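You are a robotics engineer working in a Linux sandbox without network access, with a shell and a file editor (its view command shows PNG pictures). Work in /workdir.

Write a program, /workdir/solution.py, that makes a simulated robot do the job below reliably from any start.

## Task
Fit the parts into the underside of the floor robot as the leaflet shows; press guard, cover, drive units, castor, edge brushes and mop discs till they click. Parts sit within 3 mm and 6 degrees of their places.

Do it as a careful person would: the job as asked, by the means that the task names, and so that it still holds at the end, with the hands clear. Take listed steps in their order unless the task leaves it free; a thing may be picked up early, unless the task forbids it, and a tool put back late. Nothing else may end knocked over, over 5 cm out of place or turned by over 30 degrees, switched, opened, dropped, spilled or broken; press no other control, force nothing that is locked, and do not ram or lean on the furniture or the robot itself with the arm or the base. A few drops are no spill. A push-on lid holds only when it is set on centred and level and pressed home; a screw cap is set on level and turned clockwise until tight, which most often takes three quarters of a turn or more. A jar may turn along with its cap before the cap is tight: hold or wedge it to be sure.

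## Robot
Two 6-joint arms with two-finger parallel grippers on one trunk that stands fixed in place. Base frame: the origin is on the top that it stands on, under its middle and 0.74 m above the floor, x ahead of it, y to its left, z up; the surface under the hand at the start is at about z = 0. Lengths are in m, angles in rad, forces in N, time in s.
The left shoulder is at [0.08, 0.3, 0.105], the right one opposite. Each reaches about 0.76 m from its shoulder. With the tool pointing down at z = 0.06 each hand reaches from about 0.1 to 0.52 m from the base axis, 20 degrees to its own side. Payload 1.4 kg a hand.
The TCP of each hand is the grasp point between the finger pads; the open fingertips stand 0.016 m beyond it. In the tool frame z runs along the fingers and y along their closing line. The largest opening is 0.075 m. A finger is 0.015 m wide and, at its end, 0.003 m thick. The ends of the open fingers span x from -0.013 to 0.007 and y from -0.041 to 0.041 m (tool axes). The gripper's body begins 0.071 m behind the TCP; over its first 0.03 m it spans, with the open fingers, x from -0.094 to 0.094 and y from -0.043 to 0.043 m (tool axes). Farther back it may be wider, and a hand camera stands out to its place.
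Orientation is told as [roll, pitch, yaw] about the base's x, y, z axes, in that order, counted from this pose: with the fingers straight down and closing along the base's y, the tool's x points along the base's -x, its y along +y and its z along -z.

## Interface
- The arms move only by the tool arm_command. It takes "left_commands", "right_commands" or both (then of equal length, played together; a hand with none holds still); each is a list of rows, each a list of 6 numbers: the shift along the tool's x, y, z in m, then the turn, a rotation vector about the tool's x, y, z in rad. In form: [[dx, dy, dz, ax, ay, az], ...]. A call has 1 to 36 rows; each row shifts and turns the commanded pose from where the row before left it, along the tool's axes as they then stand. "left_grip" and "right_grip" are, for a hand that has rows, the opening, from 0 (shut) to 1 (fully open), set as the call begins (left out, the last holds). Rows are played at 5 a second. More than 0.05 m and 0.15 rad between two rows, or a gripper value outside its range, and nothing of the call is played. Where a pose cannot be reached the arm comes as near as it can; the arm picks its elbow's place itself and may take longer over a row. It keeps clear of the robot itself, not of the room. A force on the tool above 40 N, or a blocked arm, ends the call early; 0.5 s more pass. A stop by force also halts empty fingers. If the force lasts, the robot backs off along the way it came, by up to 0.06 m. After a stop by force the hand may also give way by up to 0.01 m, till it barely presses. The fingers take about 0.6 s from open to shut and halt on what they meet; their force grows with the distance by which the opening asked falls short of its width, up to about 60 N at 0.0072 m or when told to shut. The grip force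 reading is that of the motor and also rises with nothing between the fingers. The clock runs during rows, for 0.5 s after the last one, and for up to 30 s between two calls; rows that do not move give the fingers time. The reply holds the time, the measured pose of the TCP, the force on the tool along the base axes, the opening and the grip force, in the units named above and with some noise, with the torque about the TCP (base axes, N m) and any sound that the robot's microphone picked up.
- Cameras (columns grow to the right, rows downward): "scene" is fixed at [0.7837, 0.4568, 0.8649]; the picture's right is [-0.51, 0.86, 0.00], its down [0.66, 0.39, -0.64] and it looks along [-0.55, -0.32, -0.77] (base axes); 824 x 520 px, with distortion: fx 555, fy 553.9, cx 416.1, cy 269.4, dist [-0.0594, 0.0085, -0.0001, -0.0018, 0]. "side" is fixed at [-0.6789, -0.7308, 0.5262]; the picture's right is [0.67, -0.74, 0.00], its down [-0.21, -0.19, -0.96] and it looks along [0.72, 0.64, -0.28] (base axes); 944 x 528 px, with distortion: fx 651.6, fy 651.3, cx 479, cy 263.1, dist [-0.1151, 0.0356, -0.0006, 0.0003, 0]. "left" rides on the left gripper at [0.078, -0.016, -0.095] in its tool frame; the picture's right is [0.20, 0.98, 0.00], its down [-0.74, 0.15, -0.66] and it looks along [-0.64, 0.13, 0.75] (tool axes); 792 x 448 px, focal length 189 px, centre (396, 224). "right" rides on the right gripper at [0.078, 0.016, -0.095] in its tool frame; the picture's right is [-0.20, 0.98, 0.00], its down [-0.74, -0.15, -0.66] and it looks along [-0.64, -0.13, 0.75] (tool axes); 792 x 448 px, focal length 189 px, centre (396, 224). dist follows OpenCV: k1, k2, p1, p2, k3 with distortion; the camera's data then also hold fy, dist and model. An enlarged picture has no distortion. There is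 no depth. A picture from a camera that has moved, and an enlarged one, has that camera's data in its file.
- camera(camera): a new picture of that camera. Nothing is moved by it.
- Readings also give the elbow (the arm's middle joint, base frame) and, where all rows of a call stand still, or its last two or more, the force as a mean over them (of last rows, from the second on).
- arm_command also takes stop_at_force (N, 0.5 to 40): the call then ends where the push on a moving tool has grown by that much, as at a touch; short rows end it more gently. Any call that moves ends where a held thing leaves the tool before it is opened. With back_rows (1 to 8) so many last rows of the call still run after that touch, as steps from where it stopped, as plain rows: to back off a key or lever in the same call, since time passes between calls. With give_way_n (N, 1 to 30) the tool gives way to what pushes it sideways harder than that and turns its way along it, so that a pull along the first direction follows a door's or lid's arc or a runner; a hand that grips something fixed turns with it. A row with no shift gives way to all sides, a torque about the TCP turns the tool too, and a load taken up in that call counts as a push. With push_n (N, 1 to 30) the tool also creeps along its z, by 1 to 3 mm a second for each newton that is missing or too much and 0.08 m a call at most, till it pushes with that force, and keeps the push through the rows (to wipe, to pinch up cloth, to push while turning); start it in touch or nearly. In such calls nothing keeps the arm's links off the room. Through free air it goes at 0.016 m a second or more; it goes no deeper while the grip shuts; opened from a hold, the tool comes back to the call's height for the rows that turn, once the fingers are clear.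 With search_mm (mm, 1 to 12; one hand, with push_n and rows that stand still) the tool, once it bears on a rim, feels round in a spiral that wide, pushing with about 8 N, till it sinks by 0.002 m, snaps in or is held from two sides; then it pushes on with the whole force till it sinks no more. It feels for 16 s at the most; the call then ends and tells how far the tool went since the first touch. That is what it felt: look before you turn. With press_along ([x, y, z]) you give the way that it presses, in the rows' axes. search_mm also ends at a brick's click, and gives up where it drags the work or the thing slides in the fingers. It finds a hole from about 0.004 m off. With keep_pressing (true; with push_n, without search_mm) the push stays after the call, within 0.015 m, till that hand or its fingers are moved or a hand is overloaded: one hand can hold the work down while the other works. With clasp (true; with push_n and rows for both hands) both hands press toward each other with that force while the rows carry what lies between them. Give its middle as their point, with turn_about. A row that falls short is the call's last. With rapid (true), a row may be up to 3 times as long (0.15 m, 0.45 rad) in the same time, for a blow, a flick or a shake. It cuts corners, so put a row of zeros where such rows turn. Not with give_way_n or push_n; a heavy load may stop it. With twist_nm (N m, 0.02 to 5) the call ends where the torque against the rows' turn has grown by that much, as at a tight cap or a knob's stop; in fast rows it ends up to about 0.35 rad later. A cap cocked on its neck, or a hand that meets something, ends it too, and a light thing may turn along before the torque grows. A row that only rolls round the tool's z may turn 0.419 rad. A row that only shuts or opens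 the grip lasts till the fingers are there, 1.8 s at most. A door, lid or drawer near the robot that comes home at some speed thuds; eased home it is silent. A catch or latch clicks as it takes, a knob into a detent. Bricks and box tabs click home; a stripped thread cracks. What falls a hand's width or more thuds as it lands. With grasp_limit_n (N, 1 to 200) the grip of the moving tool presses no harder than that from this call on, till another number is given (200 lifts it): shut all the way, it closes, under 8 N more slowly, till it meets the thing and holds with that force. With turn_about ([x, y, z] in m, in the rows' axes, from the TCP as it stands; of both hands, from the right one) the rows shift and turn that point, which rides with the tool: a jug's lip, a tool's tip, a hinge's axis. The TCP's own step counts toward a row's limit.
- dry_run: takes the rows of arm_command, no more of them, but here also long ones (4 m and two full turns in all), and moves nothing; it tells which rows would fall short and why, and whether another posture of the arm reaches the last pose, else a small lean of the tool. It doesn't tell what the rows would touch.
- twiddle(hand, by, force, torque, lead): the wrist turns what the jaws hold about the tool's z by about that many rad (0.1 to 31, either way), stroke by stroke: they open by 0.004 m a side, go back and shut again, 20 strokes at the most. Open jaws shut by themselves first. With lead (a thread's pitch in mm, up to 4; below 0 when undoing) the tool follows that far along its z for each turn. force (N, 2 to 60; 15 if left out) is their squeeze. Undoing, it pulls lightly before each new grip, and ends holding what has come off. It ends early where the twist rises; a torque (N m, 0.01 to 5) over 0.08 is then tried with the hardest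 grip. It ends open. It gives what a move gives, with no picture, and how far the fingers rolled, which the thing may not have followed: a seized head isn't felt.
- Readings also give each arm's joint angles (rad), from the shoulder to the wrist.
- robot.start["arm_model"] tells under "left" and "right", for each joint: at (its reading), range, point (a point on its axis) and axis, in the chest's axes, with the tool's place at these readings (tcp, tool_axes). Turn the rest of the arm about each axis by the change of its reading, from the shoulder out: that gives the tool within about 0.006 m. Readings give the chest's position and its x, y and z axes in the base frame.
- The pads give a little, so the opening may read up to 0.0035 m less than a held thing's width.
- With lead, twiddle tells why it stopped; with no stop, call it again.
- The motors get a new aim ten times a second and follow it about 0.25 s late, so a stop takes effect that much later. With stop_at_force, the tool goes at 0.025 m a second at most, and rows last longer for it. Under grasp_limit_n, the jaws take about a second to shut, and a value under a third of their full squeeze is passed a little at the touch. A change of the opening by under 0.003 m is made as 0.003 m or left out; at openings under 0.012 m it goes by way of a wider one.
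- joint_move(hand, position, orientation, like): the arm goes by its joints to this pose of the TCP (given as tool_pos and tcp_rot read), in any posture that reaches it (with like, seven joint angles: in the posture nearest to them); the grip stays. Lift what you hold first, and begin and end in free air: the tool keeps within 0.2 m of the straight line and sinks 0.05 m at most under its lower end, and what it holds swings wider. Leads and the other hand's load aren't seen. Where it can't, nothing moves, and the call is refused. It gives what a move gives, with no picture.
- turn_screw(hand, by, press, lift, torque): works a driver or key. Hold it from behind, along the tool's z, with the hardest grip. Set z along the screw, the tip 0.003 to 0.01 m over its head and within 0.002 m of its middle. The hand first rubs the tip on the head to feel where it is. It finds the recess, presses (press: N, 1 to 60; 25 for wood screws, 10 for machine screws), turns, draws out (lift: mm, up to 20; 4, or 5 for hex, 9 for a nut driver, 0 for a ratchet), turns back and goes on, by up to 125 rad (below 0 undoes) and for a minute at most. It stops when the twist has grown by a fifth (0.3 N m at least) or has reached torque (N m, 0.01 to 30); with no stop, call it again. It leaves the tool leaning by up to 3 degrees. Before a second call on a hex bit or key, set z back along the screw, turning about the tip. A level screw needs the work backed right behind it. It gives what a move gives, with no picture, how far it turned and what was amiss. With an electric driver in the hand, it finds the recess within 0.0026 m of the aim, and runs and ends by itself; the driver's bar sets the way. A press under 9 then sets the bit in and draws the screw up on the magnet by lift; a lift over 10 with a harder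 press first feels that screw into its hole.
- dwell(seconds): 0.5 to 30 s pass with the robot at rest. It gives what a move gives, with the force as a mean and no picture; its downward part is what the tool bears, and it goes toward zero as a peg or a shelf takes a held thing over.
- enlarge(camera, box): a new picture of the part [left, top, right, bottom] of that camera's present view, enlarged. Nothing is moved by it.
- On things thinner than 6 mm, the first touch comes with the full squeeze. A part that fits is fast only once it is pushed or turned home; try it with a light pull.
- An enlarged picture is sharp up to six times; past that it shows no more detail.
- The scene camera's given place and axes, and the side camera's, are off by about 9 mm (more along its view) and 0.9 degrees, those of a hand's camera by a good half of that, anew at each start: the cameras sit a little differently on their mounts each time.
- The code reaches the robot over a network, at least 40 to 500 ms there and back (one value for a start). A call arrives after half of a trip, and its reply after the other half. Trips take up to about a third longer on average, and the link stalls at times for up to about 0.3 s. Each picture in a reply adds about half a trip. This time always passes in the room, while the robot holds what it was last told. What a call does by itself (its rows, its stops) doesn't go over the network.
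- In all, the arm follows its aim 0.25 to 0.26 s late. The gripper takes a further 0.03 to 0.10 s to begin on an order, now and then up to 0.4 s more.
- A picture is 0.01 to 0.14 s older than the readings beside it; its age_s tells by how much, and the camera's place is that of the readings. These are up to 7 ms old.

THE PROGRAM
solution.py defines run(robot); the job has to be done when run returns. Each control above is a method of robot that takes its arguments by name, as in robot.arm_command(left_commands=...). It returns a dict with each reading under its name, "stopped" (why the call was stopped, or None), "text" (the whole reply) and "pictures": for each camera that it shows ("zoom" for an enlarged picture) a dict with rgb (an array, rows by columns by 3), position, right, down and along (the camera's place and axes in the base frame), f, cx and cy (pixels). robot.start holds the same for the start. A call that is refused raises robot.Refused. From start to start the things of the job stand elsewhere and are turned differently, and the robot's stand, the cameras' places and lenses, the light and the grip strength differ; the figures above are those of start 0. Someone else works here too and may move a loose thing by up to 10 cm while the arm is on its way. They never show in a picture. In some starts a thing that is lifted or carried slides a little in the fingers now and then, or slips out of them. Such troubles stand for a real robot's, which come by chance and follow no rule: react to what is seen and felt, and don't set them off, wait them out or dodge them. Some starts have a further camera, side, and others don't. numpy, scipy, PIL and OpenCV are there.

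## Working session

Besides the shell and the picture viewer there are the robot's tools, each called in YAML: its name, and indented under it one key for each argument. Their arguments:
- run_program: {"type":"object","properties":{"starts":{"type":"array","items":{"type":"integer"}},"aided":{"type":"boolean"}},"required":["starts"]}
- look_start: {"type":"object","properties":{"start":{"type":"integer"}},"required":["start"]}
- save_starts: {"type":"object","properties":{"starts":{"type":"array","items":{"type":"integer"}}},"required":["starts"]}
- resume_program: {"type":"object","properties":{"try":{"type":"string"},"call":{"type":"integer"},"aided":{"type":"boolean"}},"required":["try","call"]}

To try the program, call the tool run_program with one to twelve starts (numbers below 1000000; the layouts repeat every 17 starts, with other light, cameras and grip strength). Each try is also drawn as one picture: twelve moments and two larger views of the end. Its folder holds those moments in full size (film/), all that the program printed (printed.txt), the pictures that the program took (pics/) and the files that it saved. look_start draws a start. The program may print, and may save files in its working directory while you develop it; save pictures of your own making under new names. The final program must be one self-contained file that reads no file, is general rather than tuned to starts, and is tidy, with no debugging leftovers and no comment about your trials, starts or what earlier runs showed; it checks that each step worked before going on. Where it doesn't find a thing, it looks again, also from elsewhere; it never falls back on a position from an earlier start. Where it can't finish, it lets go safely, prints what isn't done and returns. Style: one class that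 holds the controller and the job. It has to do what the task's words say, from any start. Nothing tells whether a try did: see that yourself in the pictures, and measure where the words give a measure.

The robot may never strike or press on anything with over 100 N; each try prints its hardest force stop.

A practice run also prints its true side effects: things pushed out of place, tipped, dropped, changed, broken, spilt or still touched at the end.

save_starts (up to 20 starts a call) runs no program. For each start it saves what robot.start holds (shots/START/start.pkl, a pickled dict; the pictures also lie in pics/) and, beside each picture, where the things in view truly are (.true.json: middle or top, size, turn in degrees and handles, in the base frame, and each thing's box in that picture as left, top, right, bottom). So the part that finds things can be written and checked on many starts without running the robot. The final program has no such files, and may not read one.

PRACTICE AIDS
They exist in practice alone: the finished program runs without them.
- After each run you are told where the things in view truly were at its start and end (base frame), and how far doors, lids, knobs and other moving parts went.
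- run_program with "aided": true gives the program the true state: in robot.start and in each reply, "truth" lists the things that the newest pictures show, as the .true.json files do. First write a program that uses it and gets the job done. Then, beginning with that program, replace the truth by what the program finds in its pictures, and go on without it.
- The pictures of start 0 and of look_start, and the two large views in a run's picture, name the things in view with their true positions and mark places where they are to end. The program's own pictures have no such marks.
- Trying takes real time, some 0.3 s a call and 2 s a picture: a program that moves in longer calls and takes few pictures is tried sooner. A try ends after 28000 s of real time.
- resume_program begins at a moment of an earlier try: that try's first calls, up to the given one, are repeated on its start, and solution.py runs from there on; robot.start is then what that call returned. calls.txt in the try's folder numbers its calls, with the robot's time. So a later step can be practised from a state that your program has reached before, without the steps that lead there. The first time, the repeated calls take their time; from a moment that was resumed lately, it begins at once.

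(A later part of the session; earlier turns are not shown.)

```bash
cd /workdir; cat dev/src/i_search.py dev/src/j_plan.py
```

```text
    # -------------------------------------------------------- searching

    def ground(self, spots):
        """The height of the table, the board or the floor robot under each spot."""
        on_board = (np.abs(carry(inverse(self.board), spots)[:, :2]) < BOARD_HALF).all(1)
        on_deck = norm((spots - self.deck[:3, 3])[:, :2]) < 0.137
        return np.where(on_deck, DECK_HEIGHT, on_board * BOARD_HEIGHT)

    def uneven(self, kind, place):
        """Whether a part that lies there may well lie tilted."""
        middle = kind.model.centre
        levels = self.ground(carry(place, middle + 1.2 * (kind.corners - middle)))
        return np.ptp(levels) > 0 or levels[0] == DECK_HEIGHT or tilt_of(place) > 2

    def patch_spots(self, middle, with_deck):
        """The spots of a square patch where a missing part may lie."""
        spots = middle + np.mgrid[-15:16, -15:16, 0:1].reshape(3, -1).T * 8 * MM
        spots[:, 2] = self.ground(spots)
        free = clearances(spots + [0, 0, 11 * MM], 0.0, self.obstacles()) > 3 * MM
        return spots[free & (with_deck | (spots[:, 2] < DECK_HEIGHT))]

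    def patch_views(self, spots, tried):
        """Two views of the spots, if possible by the hand on their side."""
        views = []
        for arm in self.arms[::1 if spots[:, 1].mean() > 0 else -1]:
            for _ in range(2 - len(views)):
                with suppress(RuntimeError):
                    view = self.view_from_elsewhere(arm, spots[::len(spots) // 40 + 1] + [0, 0, 0.02], 0.27, tried)
                    views.append(self.covered(view))
                    views[-1].blockers.append((self.deck_model.hulls, self.deck))
        return views

    def examine(self, start, views):
        """The fit of a kind of part to the views, near a pose at which it may lie."""
        kind = start.kind
        tilt, height = (0.16, 6 * MM) if self.uneven(kind, start.pose) else (0.03, 2 * MM)
        covariance = np.diag([5 * MM, 5 * MM, height, tilt, tilt, 0.12]) ** 2
        guess = anneal(kind.sketch, start.pose, covariance, views)
        if guess.score < 0.4:
            return Record(kind=kind, pose=guess.pose, quality=0.0)
        place = refine(kind.model, guess.pose, views, np.linalg.inv(covariance), (6, 4, 3), start.pose).pose
        places = look_alikes(kind, place)
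        fits = [[verify(kind.model, each, view) for view in views] for each in places]
        best = np.argmax([sum(found.merit for found in each) for each in fits])
        return Record(kind=kind, pose=places[best], quality=np.mean([found.quality for found in fits[best]]))

    def recognise(self, spots, views, missing, finds):
        """Adds to finds the fits of the missing parts to the likeliest places among the spots."""
        def sure():
            return [find for _, find in self.allot(missing, finds) if find.quality > SURE]

        def wanted(kind):
            return sum(part.kind is kind for part in missing) > sum(find.kind is kind for find in sure())

        def barring(kind):
            return [find for find in sure() if find.kind is kind or find.quality > TRUSTED]

        tried, known = [], None
        while known != len(sure()):
            known, starts = len(sure()), []
            for kind, side in [(kind, side) for kind in self.kinds for side in kind.sides if wanted(kind)]:
                taken = [body for find in barring(kind) for body in placed(find.kind.bulks, find.pose)]
                free = spots[clearances(spots + [0, 0, 11 * MM], 0.0, taken) > 6 * MM]
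                count = 36 if abs(side[2, 2]) < 0.9 else 1 if kind.round else 18
                stances = resting(kind, side, np.arange(count) * np.pi / 18)
                starts += [Record(kind=kind, pose=start, score=score) for start, score in
                           prospects(kind.sketch, stances, free, views, 4 * MM, 2 + len(kind.seats)) if score > 0.08]
            for start in sorted(starts, key=lambda start: -start.score):
                new = not any(other.kind is start.kind and np.allclose(other.pose, start.pose) for other in tried)
                if new and wanted(start.kind) and not any(overlap(start, find) for find in barring(start.kind)):
                    tried.append(start)
                    finds.append(self.examine(start, views))

    def allot(self, missing, finds):
        """Pairs of a missing part and the best find of its kind that nothing else lies on."""
        pairs, taken = [], [part for part in self.parts if part.pose is not None and part.seat is None]
        for find in sorted(finds, key=lambda find: -find.quality):
            vacant = [part for part in missing if part.kind is find.kind and all(part is not p for p, _ in pairs)]
            fitted = [part for part in self.parts if part.kind is find.kind and part.seat is not None]
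            if vacant and find.quality > SEEN and not any(overlap(find, other) for other in taken + fitted):
                pairs.append((vacant[0], find))
                taken.append(find)
        return pairs

    def confirm(self, find, finds, tried):
        """Settles a doubtful find by a closer look, against the other fits of its kind at that place."""
        rivals = [other.pose for other in finds if other.kind is find.kind and other.quality and overlap(other, find)]
        find.quality, doubt = 0.0, np.diag([3 * MM] * 3 + [0.05] * 3) ** 2
        for arm in self.arms[::1 if find.pose[1, 3] > 0 else -1]:
            with suppress(RuntimeError):
                view = self.covered(self.view_from_elsewhere(arm, carry(find.pose, find.kind.corners), 0.2, tried))
                view.blockers.append((self.deck_model.hulls, self.deck))
                found = max((locate(find.kind.model, place, doubt, [view]) for place in rivals), key=lambda f: f.merit)
                self.trace("confirm", view, find.kind.model, found, find.pose)
                if found.quality > 0.38 and found.edge > 0.65:
                    find.pose, find.quality = found.pose, max(found.quality, SURE + 0.01)
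                return

    def survey(self, missing, finds, tried):
        """Looks over the table, patch by patch and twice if need be, until there is a sure find for each part."""
        lasts = [part.last[:3, 3] * [1, 1, 0] for part in missing if part.last is not None]
        middles = sorted(lasts + self.patches(), key=lambda at: min([norm(at - last) for last in lasts], default=0))
        for number, middle in enumerate(lasts + 2 * middles):
            spots = self.patch_spots(middle, bool(lasts))
            views = self.patch_views(spots, tried) if len(spots) > 30 else []
            if views:
                self.recognise(spots, views, missing, finds)
            self.trace("patch", number, middle.round(2), len(views), [(f.kind.name[:9], round(float(f.quality), 2)) for _, f in self.allot(missing, finds)])
            while True:
                pairs = self.allot(missing, finds)
                doubtful = [find for _, find in pairs if find.quality <= SURE]
                if not doubtful or (len(pairs) < len(missing) and number < len(middles)):
                    break
                self.confirm(doubtful[-1], finds, tried)
            if len(pairs) == len(missing):
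                break
        return pairs

    def search(self):
        """Finds the parts whose places are not known. Raises LookupError if one is nowhere to be seen."""
        missing, tried = [part for part in self.parts if part.pose is None], []
        pairs = self.survey(missing, [], tried)
        if len(pairs) < len(missing):
            pairs = self.survey(missing, [find for _, find in pairs if find.quality > TRUSTED], tried)
        for part, find in pairs:
            part.pose, part.last = find.pose, None
            self.trace("found", part.kind.name, (part.pose[:3, 3] * 1e3).round(), round(np.degrees(tilt_of(part.pose))), round(find.quality, 2))
        for part in missing:
            if part.pose is None:
                raise LookupError(f"a {part.kind.name} was not found")

    def patches(self):
        """The middles of the patches around the board, the likeliest first."""
        middles = np.array(list(product(np.arange(-0.6, 0.61, 0.24), np.arange(-0.44, 0.45, 0.22), [0])))
        middles = middles[np.argsort(norm((np.abs(middles) - [0.28, 0, 0]) * [1, 0.9, 1]) + 0.1 * middles[:, 1])]
        middles = carry(self.board, middles)
        return [m for m in middles if min(norm(m[:2] - [0.06, y]) for y in (0.3, -0.3)) < 0.66 and m[0] > -0.15]

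    # -------------------------------------------------------- planning

    def rested(self, part, slant=0.14):
        """The pose of a loose part, put right by what it lies on unless it slants more than that."""
        model, place = part.kind.model, part.pose
        levels = self.ground(carry(place, part.kind.corners))
        if np.ptp(levels) == 0:
            up = place[:3, :3] @ unit(place[2, :3] * (np.abs(place[2, :3]) > slant))
            place = nudge(place, np.r_[0, 0, 0, cross(up, Z_AXIS)], model.centre)
        sinks = carry(place, model.corners)[:, 2].min() - levels
        sink = sinks[np.abs(sinks).argmin()]
        return raised(place, -sink) if abs(sink) < 7 * MM else part.pose

    def stands(self, part):
        """Free level places where the part can be set down to be taken anew."""
        kind = part.kind
        stances = resting(kind, np.eye(4), np.arange(0, 2 * np.pi / kind.turns - 0.01, np.pi / 9))
        if tilt_of(part.pose) > 0.8:
            stances = np.vstack([stances, *(resting(kind, side, np.arange(12) * np.pi / 6) for side in kind.tipped)])
        spots = np.array(list(product(np.arange(0.12, 0.49, 0.03), np.arange(-0.48, 0.49, 0.04), [0])))
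        places = (pose(position=spots)[:, None] @ stances).reshape(-1, 4, 4)
        beyond = (np.abs(carry(inverse(self.board), carry(places, kind.corners))[..., :2]) - BOARD_HALF).max(-1)
        on_board = beyond.max(1) < -8 * MM
        places[on_board, 2, 3] += BOARD_HEIGHT
        places = places[on_board | (beyond.min(1) > 15 * MM) & (np.abs(places[:, 1, 3]) < 0.38)]
        things = [body for body in self.obstacles(without=part) if body.half[0] < 0.3]
        corners = carry(places, np.vstack([kind.corners, (kind.corners + kind.model.centre) / 2]))
        corners[..., 2] = 20 * MM
        return places[clearances(corners, 0.0, things).min(1) >= 20 * MM]

    def hold_costs(self, arm, tools, spare):
        """How awkward these tool poses are; infinite where they leave the joints less than spare."""
        costs = np.full(tools.shape[:-2], np.inf)
        likely = (tools[..., 2, 2] < -0.5) & (norm(carry(tools, WRIST) - [0.06, 0.3 * arm.side, 0.105]) < 0.61)
        if likely.any():
            tools = tools[likely]
            slack = np.minimum(*(solve(arm, raised(tools, height))[1] for height in (0, HOVER)))
            slack -= np.broadcast_to(spare, costs.shape)[likely]
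            lean = np.arccos(-np.clip(tools[:, 2, 2], -1, 1))
            strain = 0.4 * np.exp(-np.abs(slack) / 0.06) + 0.6 * np.exp(-np.abs(slack) / 0.025)
            costs[likely] = np.where(slack > 0, 1.2 * lean ** 2 + strain, np.inf)
            for tool in (tool for hand, tool in self.mishaps if hand is arm):
                costs[likely] += 0.7 * np.exp(-np.sum(((tools - tool) * [2.5, 2.5, 2.5, 30]) ** 2, (1, 2)))
        return costs

    def cramp(self, arm, tools, openings, bulks, wanted=2.0):
        """What the lack of room costs at tool poses and on the way up; infinite where the hand does not fit.

        openings: the least and the widest for each pose. wanted: the room (mm) that the fingers should have.
        """
        q = solve(arm, pose(position=np.multiply.outer([0, 0, 0.4, 1], HOVER * upward(tools))) @ tools)[0]
        bulks = bulks + arm_bulks(self.other(arm), self.other(arm).rest)
        balls = arm_balls(arm, q, np.reshape(openings, (2, -1))[[0, 1, 1, 0]])
        gaps = clearances(*balls, bulks, 16 * MM).min(0) / MM
        fingers, body = (part.min(-1) for part in np.split(gaps, [2 * len(FINGER_BALLS)], -1))
        crowding = np.maximum(0.0, 16 - body_gap(arm, q[[0, -1]]).min(0) / MM)
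        costs = 0.3 * np.maximum(0.0, wanted - fingers) + 0.05 * (16 - body)
        costs += 0.012 * crowding ** 2 + np.maximum(0.0, crowding - 15)
        lack = np.maximum(0.0, -np.minimum(fingers + 1, body - 4))
        return np.where(lack < 4, costs + lack + np.minimum(lack, 1.0), np.inf)

    def last_resorts(self, part):
        """The best few rough grips that an arm can take on the part as it lies."""
        rough, out = rough_grips(part.kind, part.pose[2, :3]), []
        tools = part.pose @ rough.poses
        for arm in self.arms:
            costs = self.hold_costs(arm, tools, 0.04) + rough.costs
            for width in np.unique(rough.widths[np.isfinite(costs)]):
                best = np.flatnonzero(np.isfinite(costs) & (rough.widths == width))
                best = best[np.argsort(costs[best])[:2500]]
                wide = min(width + 24 * MM, FULL_OPENING)
                extra = np.maximum(self.cramp(arm, tools[best], (width, width), self.obstacles(without=part), 5.0),
                                   self.cramp(arm, tools[best], (wide, wide), self.obstacles(), 5.0))
                for k in np.argsort(costs[best] + extra)[:min(3, np.isfinite(extra).sum())]:
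                    cost = rough.costs[best[k]] + extra[k]
                    out.append(grip_of(rough.poses[best[k]], width, 12 * MM, cost, snug=rough.snug[best[k]]))
        return out

    def first_carry(self, part, seats, stands, grips, holder):
        """The first of the fewest, easiest carries that bring the part to one of the seats, if any."""
        kind, bulks = part.kind, self.obstacles(without=part)
        places = np.array([part.pose, *(raised(self.deck @ seat, kind.release) for seat in seats), *stands])
        seat_rows = np.arange(1, 1 + len(seats))
        holds = spins(kind)[:, None] @ np.array([grip.pose for grip in grips])
        spare = np.where(np.arange(len(places)) > len(seats), 0.08, 0.03)
        costs = np.concatenate([[self.hold_costs(arm, places[some, None, None] @ holds, spare[some, None, None])
                                 for arm in self.arms]
                                for some in np.array_split(np.arange(len(places)), len(places) // 200 + 1)], 1)
        costs += [grip.cost for grip in grips]
        costs[:, seat_rows] = np.where([grip.seats for grip in grips], 1.5 * costs[:, seat_rows], np.inf)
        openings = np.tile([(grip.width, grip.opening - 4 * MM) for grip in grips], (len(places), 1, 1))
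        openings[seat_rows, :, 1] = np.minimum(openings[seat_rows, :, 0] + 6 * MM, FULL_OPENING)
        checked, batch = np.zeros(costs.shape, bool), 40
        if holder is not None:
            costs[:, 0], checked[:, 0] = np.inf, True
            costs[int(holder is self.arms[1]), 0, 0, -1] = 0.0
        while True:
            (lain, held), (to_lie, to_hold) = carrying(costs, [0]), carrying(costs, seat_rows)
            totals = costs + 0.5 + np.minimum(lain + to_hold, held + to_lie)
            if np.isinf(totals.min()):
                return None
            if checked[totals < totals.min() + 1e-6].all():
                break
            for number, arm in enumerate(self.arms):
                fresh = np.flatnonzero(~checked[number] & (totals[number] < totals.min() + batch / 400))
                fresh = fresh[np.argsort(totals[number].flat[fresh])[:batch]]
                place, way, grip = np.unravel_index(fresh, costs.shape[1:])
                if len(fresh):
                    checked[number, place, way, grip] = True
                    costs[number, place, way, grip] += self.cramp(
                        arm, places[place] @ holds[way, grip], openings[place, grip].T, bulks)
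            batch = min(2 * batch, 2000)
        number, taken, grip = np.unravel_index((costs + to_hold)[:, 0].argmin(), costs[:, 0].shape)
        place, way = np.unravel_index((costs + to_lie)[number, :, :, grip].argmin(), costs.shape[1:3])
        return Record(part=part, arm=self.arms[number], grip=grips[grip], total=totals.min(),
                      start=part.pose @ spins(kind)[taken], way=spins(kind)[way], stand=places[place],
                      seat=seats[place - 1] if place in seat_rows else None)

    def plan(self, part, seats, holder, held):
        """The next carry of a part, if any: straight to a seat, else by way of a stand, else in a rough grip."""
        grips = part.kind.grips + list(held)
        move = self.first_carry(part, seats, (), grips, holder)
        if move is None or move.total > 2.3:
            stands = self.stands(part)
            move = self.first_carry(part, seats, stands, grips, holder)
            if holder is None and (move is None or move.total > 4.5):
                move = self.first_carry(part, seats, stands, grips + self.last_resorts(part), holder)
        return move

    def best_move(self, parts, seats, holder=None, held=()):
        """The easiest next carry of any of the parts."""
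        moves = [self.plan(part, seats, holder, held) for part in parts]
        return min(filter(None, moves), key=lambda move: move.total, default=None)

    def plan_press(self, part, seat):
        """The arm, its tool pose on the deck and the point of the tool that press on a part's top."""
        kind, options = part.kind, []
        turns = (seat @ spins(kind)[:, None] @ np.array([g.pose for g in kind.grips if g.seats])).reshape(-1, 4, 4)
        tips = np.outer(np.tanh(-turns[:, 2, 0] / 0.1), [5 * MM, 0, 0]) + [0, 0, 16 * MM]
        tools = pose(turns[:, :3, :3], carry(seat, [0, 0, kind.height])) @ pose(position=-tips)
        for arm in self.arms:
            slack = np.minimum(*(solve(arm, raised(self.deck @ tools, height))[1] for height in (0, HOVER)))
            costs = np.arccos(np.clip(-tools[:, 2, 2], -1, 1)) + np.exp(-slack / 0.08) + 0.2 * self.parked(arm)
            options += [(costs[k], arm, tools[k], tips[k]) for k in np.flatnonzero(slack > 0.02)]
        bulks = self.obstacles(without=part)
        for _, arm, tool, tip in sorted(options, key=lambda option: option[0]):
            if self.cramp(arm, self.deck @ tool[None], (kind.span, kind.span), bulks)[0] < 2:
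                return arm, tool, tip
        raise RuntimeError(f"no arm can press on the {kind.name}")
```

```bash
cd /workdir; cat dev/src/f_parts.py dev/src/c_models.py
```

```text
# ---------------------------------------------------------------- the parts and how they are held

LYING, UPENDED, CROSSWISE = spin(np.pi / 2, X_AXIS), spin(np.pi, X_AXIS), [spin(-np.pi / 2)]
PINCH = 10 * MM


def grip_of(tool, width, leeway=8 * MM, cost=0.0, seats=False, snug=None):
    """A tool pose in a part's axes. snug: what becomes of it as the jaws square the part.

    leeway: the room on either side of the part between the open fingers. seats: whether it serves to fit the part.
    """
    opening = min(width + 2 * leeway, FULL_OPENING)
    return Record(pose=tool, snug=tool if snug is None else snug, width=width, opening=opening, seats=seats,
                  cost=cost + 0.4 * (opening - width < 6 * MM))


def grips(width, height, leans, frames=(np.eye(4),), seats=True):
    """Grips that pinch a part at a height (in mm) along the y of each frame, leaning about that line."""
    out = []
    for lean, frame in product(np.radians(leans), frames):
        rise = max(0.0, 6 * np.cos(lean) + 5.5 * abs(np.sin(lean)) - 6) if abs(lean) < 0.6 else 0.0
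        tool = shift(z=(height + rise) * MM) @ frame @ pose(TOOL_DOWN) @ spin(lean, Y_AXIS) @ shift(z=-PINCH)
        out.append(grip_of(tool, width * MM, seats=seats))
    return out


def rolled(holds, angles):
    """Shallow grips on the roller that are turned about its axis, either way."""
    return [grip_of(shift(z=16.2 * MM) @ turn @ shift(z=-13.5 * MM) @ grip.pose, grip.width, 6 * MM)
            for turn in spin(np.radians(np.outer(angles, (1, -1)).ravel()), X_AXIS) for grip in holds]


def rough_grips(kind, up):
    """Arrays of grips that take a part askew, off centre or another way across."""
    size, count = kind.model.high - kind.model.low, 12 if kind.round else 4
    frames = np.concatenate([spin(np.arange(count) * 2 * np.pi / count), [LYING, inverse(LYING)]])
    widths = np.abs(frames[:, :3, 1]) @ size
    widths[:count] = size[0] if kind.round else widths[:count]
    which, lean, roll, skew, offset, rise = np.array(list(product(
        np.flatnonzero(widths < 72 * MM), range(0, 360, 10), (0, 5, -5, 10, -10, 20, -20, 30, -30),
        (0, 12, -12, 24, -24), (0,) if kind.round else (0, 0.3, -0.3, 0.6, -0.6), (MM, 4 * MM)))).T
    frames, widths = frames[which.astype(int), :3, :3], widths[which.astype(int)].round(4)
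    points = np.where(which[:, None] < count, carry(kind.grips[0].pose, PINCH * Z_AXIS), kind.model.centre)
    points = points + frames[:, :, 0] * size * offset[:, None] / 2 + np.outer(rise, up)
    poses, snug = (pose(frames @ TOOL_DOWN @ Rotation.from_euler("YXZ", angles, degrees=True).as_matrix(), points)
                   @ shift(z=-PINCH) for angles in (np.c_[lean, roll, skew], np.outer(lean, X_AXIS)))
    pads = [points + poses[:, :3, 1] * side * widths[:, None] / 2 for side in (1, -1)]
    keep = np.max([np.min([distance(pad, body) for body in kind.bulks], 0) for pad in pads], 0) < MM
    costs = 2.0 + (roll / 25) ** 2 + (skew / 20) ** 2 + 2 * offset ** 2 + 30 * rise
    return Record(poses=poses[keep], snug=snug[keep], widths=widths[keep], costs=costs[keep])


def part_kind(name, model, bulks, holds, seats, mouth, turns=2, clicks=False, sides=(), tipped=(), rolls=False, span=5,
              sketch=None):
    """seats: (x, y, z) of the part's foot on the deck. mouth: the height over the deck at which it enters.

    turns: how many ways round it fits. sides: turns that give the other ways in which it may lie.
    tipped: further turns in which it may be set down while it is righted. rolls: all its sides look alike.
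    span: the opening of the fingertips that press on its top. sketch: a simpler model to search with.
    """
    ways = np.array(list(product(np.linspace(-1, 1, 5), (-1.0, 0.0, 1.0), (-1.0, 1.0))))
    rims = np.c_[unit(ways[:, :2]), ways[:, 2]]
    corners = np.concatenate([carry(b.pose, b.half * (rims if b.rounded else ways)) for b in bulks])
    seats = [shift(*np.multiply(seat, MM)) for seat in seats]
    return Record(name=name, model=model, sketch=sketch or model, bulks=bulks, grips=holds, corners=corners,
                  seats=seats, mouth=mouth * MM - seats[0][2, 3], turns=turns, round=turns > 2, clicks=clicks,
                  sides=[np.eye(4)] + [spin(np.pi)] * (turns == 1) + list(sides), tipped=[*sides[:1], *tipped],
                  rolls=rolls, span=span * MM, height=model.high[2],
                  release=max(0.0, 2 * MM - carry(seats[0] @ holds[0].pose, FINGERTIPS)[:, 2].min()))


def part_kinds():
    """The kinds of parts in the order of the leaflet."""
    slight = (0, 10, -10, 20, -20, 30, -30)
    steep = [sign * lean for lean in (40, 45, 50, 70, 90, 110) for sign in (1, -1)]
    all_round = steep + [sign * lean for lean in (130, 135, 140, 165) for sign in (1, -1)]
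    pair, both_ways = (1, -1), spin([0, np.pi])
    rolling = rolled(grips(31, 16.5, (0, 15, -15, 30, -30), both_ways), (60, 70, 80, 95, 110, 120, 140, 155, 170))
    return [
        part_kind("brush roller", roller_shape(), [bulk(148, 33, 0, 31)], grips(31, 16.5, slight, both_ways) + rolling,
                  [(0, -2, -14)], 0, turns=1, sides=spin(np.radians([90, 135, 180]), X_AXIS),
                  tipped=spin(np.radians([-90, 135, -135, 28, -28]), X_AXIS), sketch=roller_shape(vanes=False)),
        part_kind("roller guard", frame_shape((165.9, 49), (124.45, 35), 13.05, GREY, 0.0), [bulk(166, 49, 0, 13)],
                  grips(49, 9.5, slight), [(0, -2, 0)], 8, clicks=True, span=39),
        part_kind("battery", battery_shape(), [bulk(71, 37, 0, 32)],
                  grips(37, 21, slight) + grips(70.5, 16, all_round, CROSSWISE, seats=False),
                  [(0, 68, -24)], 0, span=15, sides=[LYING, UPENDED], rolls=True),
        part_kind("battery cover", shape(block(79.7, 45.75, 0, 11.95, COAL, bevel=0.5)), [bulk(80, 46, 0, 12)],
                  grips(46, 9, slight), [(0, 68, 0)], 8, clicks=True, span=20),
        part_kind("drive unit", drive_shape(), [bulk(29, 71, 0, 34), bulk(18, 44, 34, 53)],
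                  grips(29, 22, slight, CROSSWISE) + grips(71, 21, steep, seats=False)
                  + grips(52.5, 26, (70, 90, 110, -70, -90, -110), [LYING], seats=False),
                  [(108 * side, -4, -24) for side in pair], 0, clicks=True, sides=[ALONG_X]),
        part_kind("castor", castor_shape(), [drum(14.5, 0, 46)],
                  grips(29, 22, slight, CROSSWISE) + grips(29, 22, steep, CROSSWISE, seats=False),
                  [(0, 116, -24)], 0, turns=24, clicks=True, sides=[LYING]),
        part_kind("dust box", frame_shape((65.7, 51.7), (60.95, 46.75), 33.6, CLEAR, 0.2, CLEAR), [bulk(66, 52, 0, 34)],
                  grips(52, 23, slight), [(0, -80, -24)], 0, span=46.5),
        part_kind("filter", frame_shape((58.7, 44.6), (51.8, 37.3), 18.5, ORANGE, 1.1, WHITE), [bulk(59, 45, 0, 19)],
                  grips(45, 15, slight), [(0, -80, 0)], 10, span=38),
        part_kind("edge brush", brush_shape(), [drum(12, 0, 22), drum(36, 0, 6)], grips(24, 16, slight),
                  [(84 * side, 83, 0) for side in pair], 10.5, turns=24, clicks=True),
        part_kind("mop disc", mop_shape(), [drum(28.5, 0, 21)], grips(57, 13, slight),
                  [(69 * side, -82, 0) for side in pair], 10, turns=24, clicks=True)]


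DECK_BULKS = [drum(140, -62, 0)] + [drum(r, 0, 12, side * x, y) for side in (1, -1)
                                    for r, x, y in ((8, 69, -82), (5, 84, 83))]
TRUNK_BULKS = [drum(52, 0, 42), drum(42, 0, 105), drum(27, 0, 900)]
STAND_BULKS = TRUNK_BULKS + [body for y in (300, -300) for body in (
    drum(42, 0, 70, 60, y), drum(55, 65, 155, 60, y), bulk(76, 204, 0, 5, 60, y))]


def spins(kind):
    return spin(np.arange(kind.turns) * 2 * np.pi / kind.turns)


def resting(kind, side, yaws):
    """The part on one of its sides at several yaws, with its middle over the origin and its foot at height 0."""
    return spin(yaws) @ shift(*-carry(side, kind.model.centre)[:2], -carry(side, kind.model.corners)[:, 2].min()) @ side


def look_alikes(kind, place):
    """The pose and those in which a part would look much the same."""
    axis = np.eye(3)[np.abs(place[2, :3]).argmax()] if not kind.round else unit(place[2, :3] * [1, 1, 0])
    turns = [spin(np.pi)] * (kind.turns == 1) + [spin(np.pi, axis)] * int(tilt_of(place) > 0.8)
    turns = [LYING, UPENDED, inverse(LYING)] if kind.rolls else turns
    return [place] + [place @ shift(z=16.5 * MM) @ turn @ shift(z=-16.5 * MM) for turn in turns]


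def overlap(one, other):
    """Whether two things, each with a kind and a pose, take up the same space."""
    middle = one.kind.model.centre
    core = middle + np.multiply.outer([0.0, 0.3, 0.6], one.kind.corners[:30] - middle).reshape(-1, 3)
    return distance(carry(one.pose, core), placed(other.kind.bulks, other.pose)[0]).min() < 0


def yaw_of(place):
    return np.arctan2(place[1, 0], place[0, 0])


def level(place, height):
    """The same place and yaw, lying flat at a height."""
    return shift(place[0, 3], place[1, 3], height) @ spin(yaw_of(place))


def tilt_of(place):
    return np.arccos(np.clip(place[..., 2, 2], -1, 1))


def raised(poses, height):
    return shift(z=height) @ poses


def upward(tool):
    """The direction nearest to straight up in which open fingers slide off what is between them."""
    return unit(Z_AXIS - tool[..., 2, 1:2] * tool[..., :3, 1])


def carrying(costs, ends):
    """The least cost of the carries that link the given places with each place, and with each grip of each arm.

    costs: of each hold, by arm, place, way round and grip. Each hold costs a half on top of that.
    """
    lying = np.where(np.isin(np.arange(costs.shape[1]), ends), 0.0, np.inf)[:, None, None]
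    best = costs.min(2, keepdims=True) + 0.5
    for _ in range(6):
        held = (best + lying).min(1, keepdims=True)
        lying = np.minimum(lying, (best + held).min((0, 3))[..., None])
    return lying, held


# ---------------------------------------------------------------- the things of the job

ALONG_X, LEANING = spin(np.pi / 2, Y_AXIS), spin(np.radians(66), X_AXIS)
DECK_HEIGHT, BOARD_HEIGHT, BOARD_HALF = 74 * MM, 12 * MM, np.array([0.39, 0.16])
POCKETS = {"battery": [(71.65, 37.7, 0, 68)], "roller": [(148.7, 33.75, 0, -2)],
           "dust box": [(66.9, 52.95, 0, -80)], "drive unit": [(29.65, 71.6, x, -4) for x in (108, -108)]}


def deck_shape():
    """The floor robot's underside; x runs along the roller bay and y toward the castor."""
    pieces = [wire(oblong(length, width, 0, x, y), step=1)
              for pockets in POCKETS.values() for length, width, x, y in pockets]
    pieces.append(wire(circle(14.78, 0, 0, 116), step=1))
    for side in (1, -1):
        pieces += [wire(circle(2.9, 0.1, side * 127 * np.cos(a), 127 * np.sin(a), 10), step=-1)
                   for a in np.radians([64, 22, -25, -75])]
        pieces += [wire(oblong(12.15, 14.1, 0.1, side * 32, 111), step=-1),
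                   lathe([(7.6, 0), (7.6, 9.7)], [NONE, WHITE, WHITE], side * 69, -82, 16),
                   lathe([(5.0, 0), (5.0, 9.4)], NONE, side * 84, 83, 10)]
    return shape(*pieces, lathe([(136.55, -18.8), (136.55, -1.05), (135.85, -0.05)],
                                [WHITE, NONE, NONE, NONE], sides=96, spacing=9),
                 patch([circle(r, sides=24) for r in (45, 90, 115, 130)], SLATE),
                 patch(circle(152, -62, sides=48), GREEN))


def disc_shape():
    return shape(wire(circle(136, sides=72), step=1), patch([circle(r, sides=24) for r in (45, 90, 115, 128)], SLATE))


def board_shape():
    return shape(wire(oblong(774, 314, 12), spacing=8),
                 patch([oblong(x, y, 12) for x in (400, 560, 750) for y in (60, 180, 295)], GREEN))


def leaflet_shape():
    """The leaning sheet; its foot runs along x and it leans toward y."""
    return shape(solid([carry(LEANING, oblong(420, 290, z, y=145)) for z in (-2, 0)], WHITE, spacing=10))


def roller_shape(vanes=True):
    pieces = [block(12, 32.55, 0, 21.9, GREY, x=x, bevel=1.5, spacing=2.0) for x in (67.9, -67.9)]
    core = [(11.8, -62), (11.8, 62)] if vanes else [(13.5, x) for x in (-62, -31, 0, 31, 62)]
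    pieces.append(lathe(core, [NONE] + [ORANGE] * (len(core) - 1) + [NONE], sides=16,
                        place=shift(z=16.2) @ ALONG_X, edges=not vanes))
    for number, half in product(range(-2, 4), (-1, 1)) if vanes else ():
        stations = np.sort(half * np.linspace(0, 59.1, 4))
        angles = np.radians(54.6 + 60 * number - 33.8 * np.abs(stations) / 59.1)
        rings = [carry(shift(z=16.2) @ spin(-a, X_AXIS) @ ALONG_X, oblong(4.3, 3.2, x, x=-13))
                 for x, a in zip(stations, angles)]
        pieces.append(solid(rings, BLACK if number % 2 else WHITE, spacing=10, opaque=False))
    return shape(*pieces)


def frame_shape(outer, inner, height, paint, bevel, inside=NONE):
    """A body whose top is a rim around an opening."""
    body = block(*outer, 0, height, [NONE, paint, NONE], bevel=bevel)
    rim = wire(oblong(*np.add(outer, inner) / 2, height), spacing=10)["points"] / MM
    middle = [oblong(*np.multiply(inner, share), height - 1) for share in (0.25, 0.5, 0.75)]
    return shape(body, wire(oblong(*inner, height)), patch(rim, paint),
                 *([patch(middle, inside)] if inside else []))


def battery_shape():
    label = np.array(list(product(np.linspace(-26, 26, 16), (-8.5, 8.5), [0])))
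    return shape(block(70.4, 36.6, 0, 32, NAVY, bevel=1.0),
                 patch(label + [0, 0, 32], PRINT), patch(label, NAVY, -Z_AXIS))


def drive_shape():
    axle = shift(z=29) @ ALONG_X
    hubs = [piece for side in (1, -1) for piece in (
        wire(carry(axle, circle(15.1, side * 9.1)), side * X_AXIS),
        patch([(side * 9.1, y, 38) for y in (-8, -3, 3, 8)], WHITE, side * X_AXIS),
        patch([(side * 9.1, 19 * np.sin(a), 29 + 19 * np.cos(a)) for a in np.linspace(-1.1, 1.1, 7)],
              BLACK, side * X_AXIS))]
    return shape(block(28.8, 70.7, 0, 33.8, GREY, bevel=1.3), *hubs,
                 lathe([(23.5, -9), (23.5, 9)], [NONE, BLACK, NONE], place=axle, edges=False))


def castor_shape():
    return shape(lathe([(13.05, 0), (14.45, 1.4), (14.45, 33.3), (13.45, 34.3)], BLACK),
                 lathe([(11.6, 34.3), (10.9, 39.45), (8.5, 43.5), (4.7, 45.8), (0.5, 46.5)], WHITE))


def brush_shape():
    return shape(lathe([(12.1, 0), (12.1, 20.1), (10.05, 22.1)], ORANGE, spacing=2.0))


def mop_shape():
    return shape(lathe([(28.1, 0.5), (28.6, 11.9), (28.6, 17.9), (25.6, 20.9)], [WHITE, WHITE, SKY, SKY, SKY]))


def hand_shape(opening):
    """What the hand's own camera sees of the fingers and their rail, a little oversize."""
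    def section(side, z, back, thickness):
        return oblong(6.5 - back, thickness + 2.5, z, (6.5 + back) / 2, side * (opening / MM + thickness) / 2)

    stations = [(-100, -75, 27), (-48, -64, 27), (-12, -30, 8.5), (17.5, -5, 2.5)]
    return shape(block(100, 130, -110, -60, BLACK, x=-44), *(
        solid([section(side, *station) for station in part], BLACK, edges=False)
        for side in (1, -1) for part in (stations[:3], stations[2:])))
```

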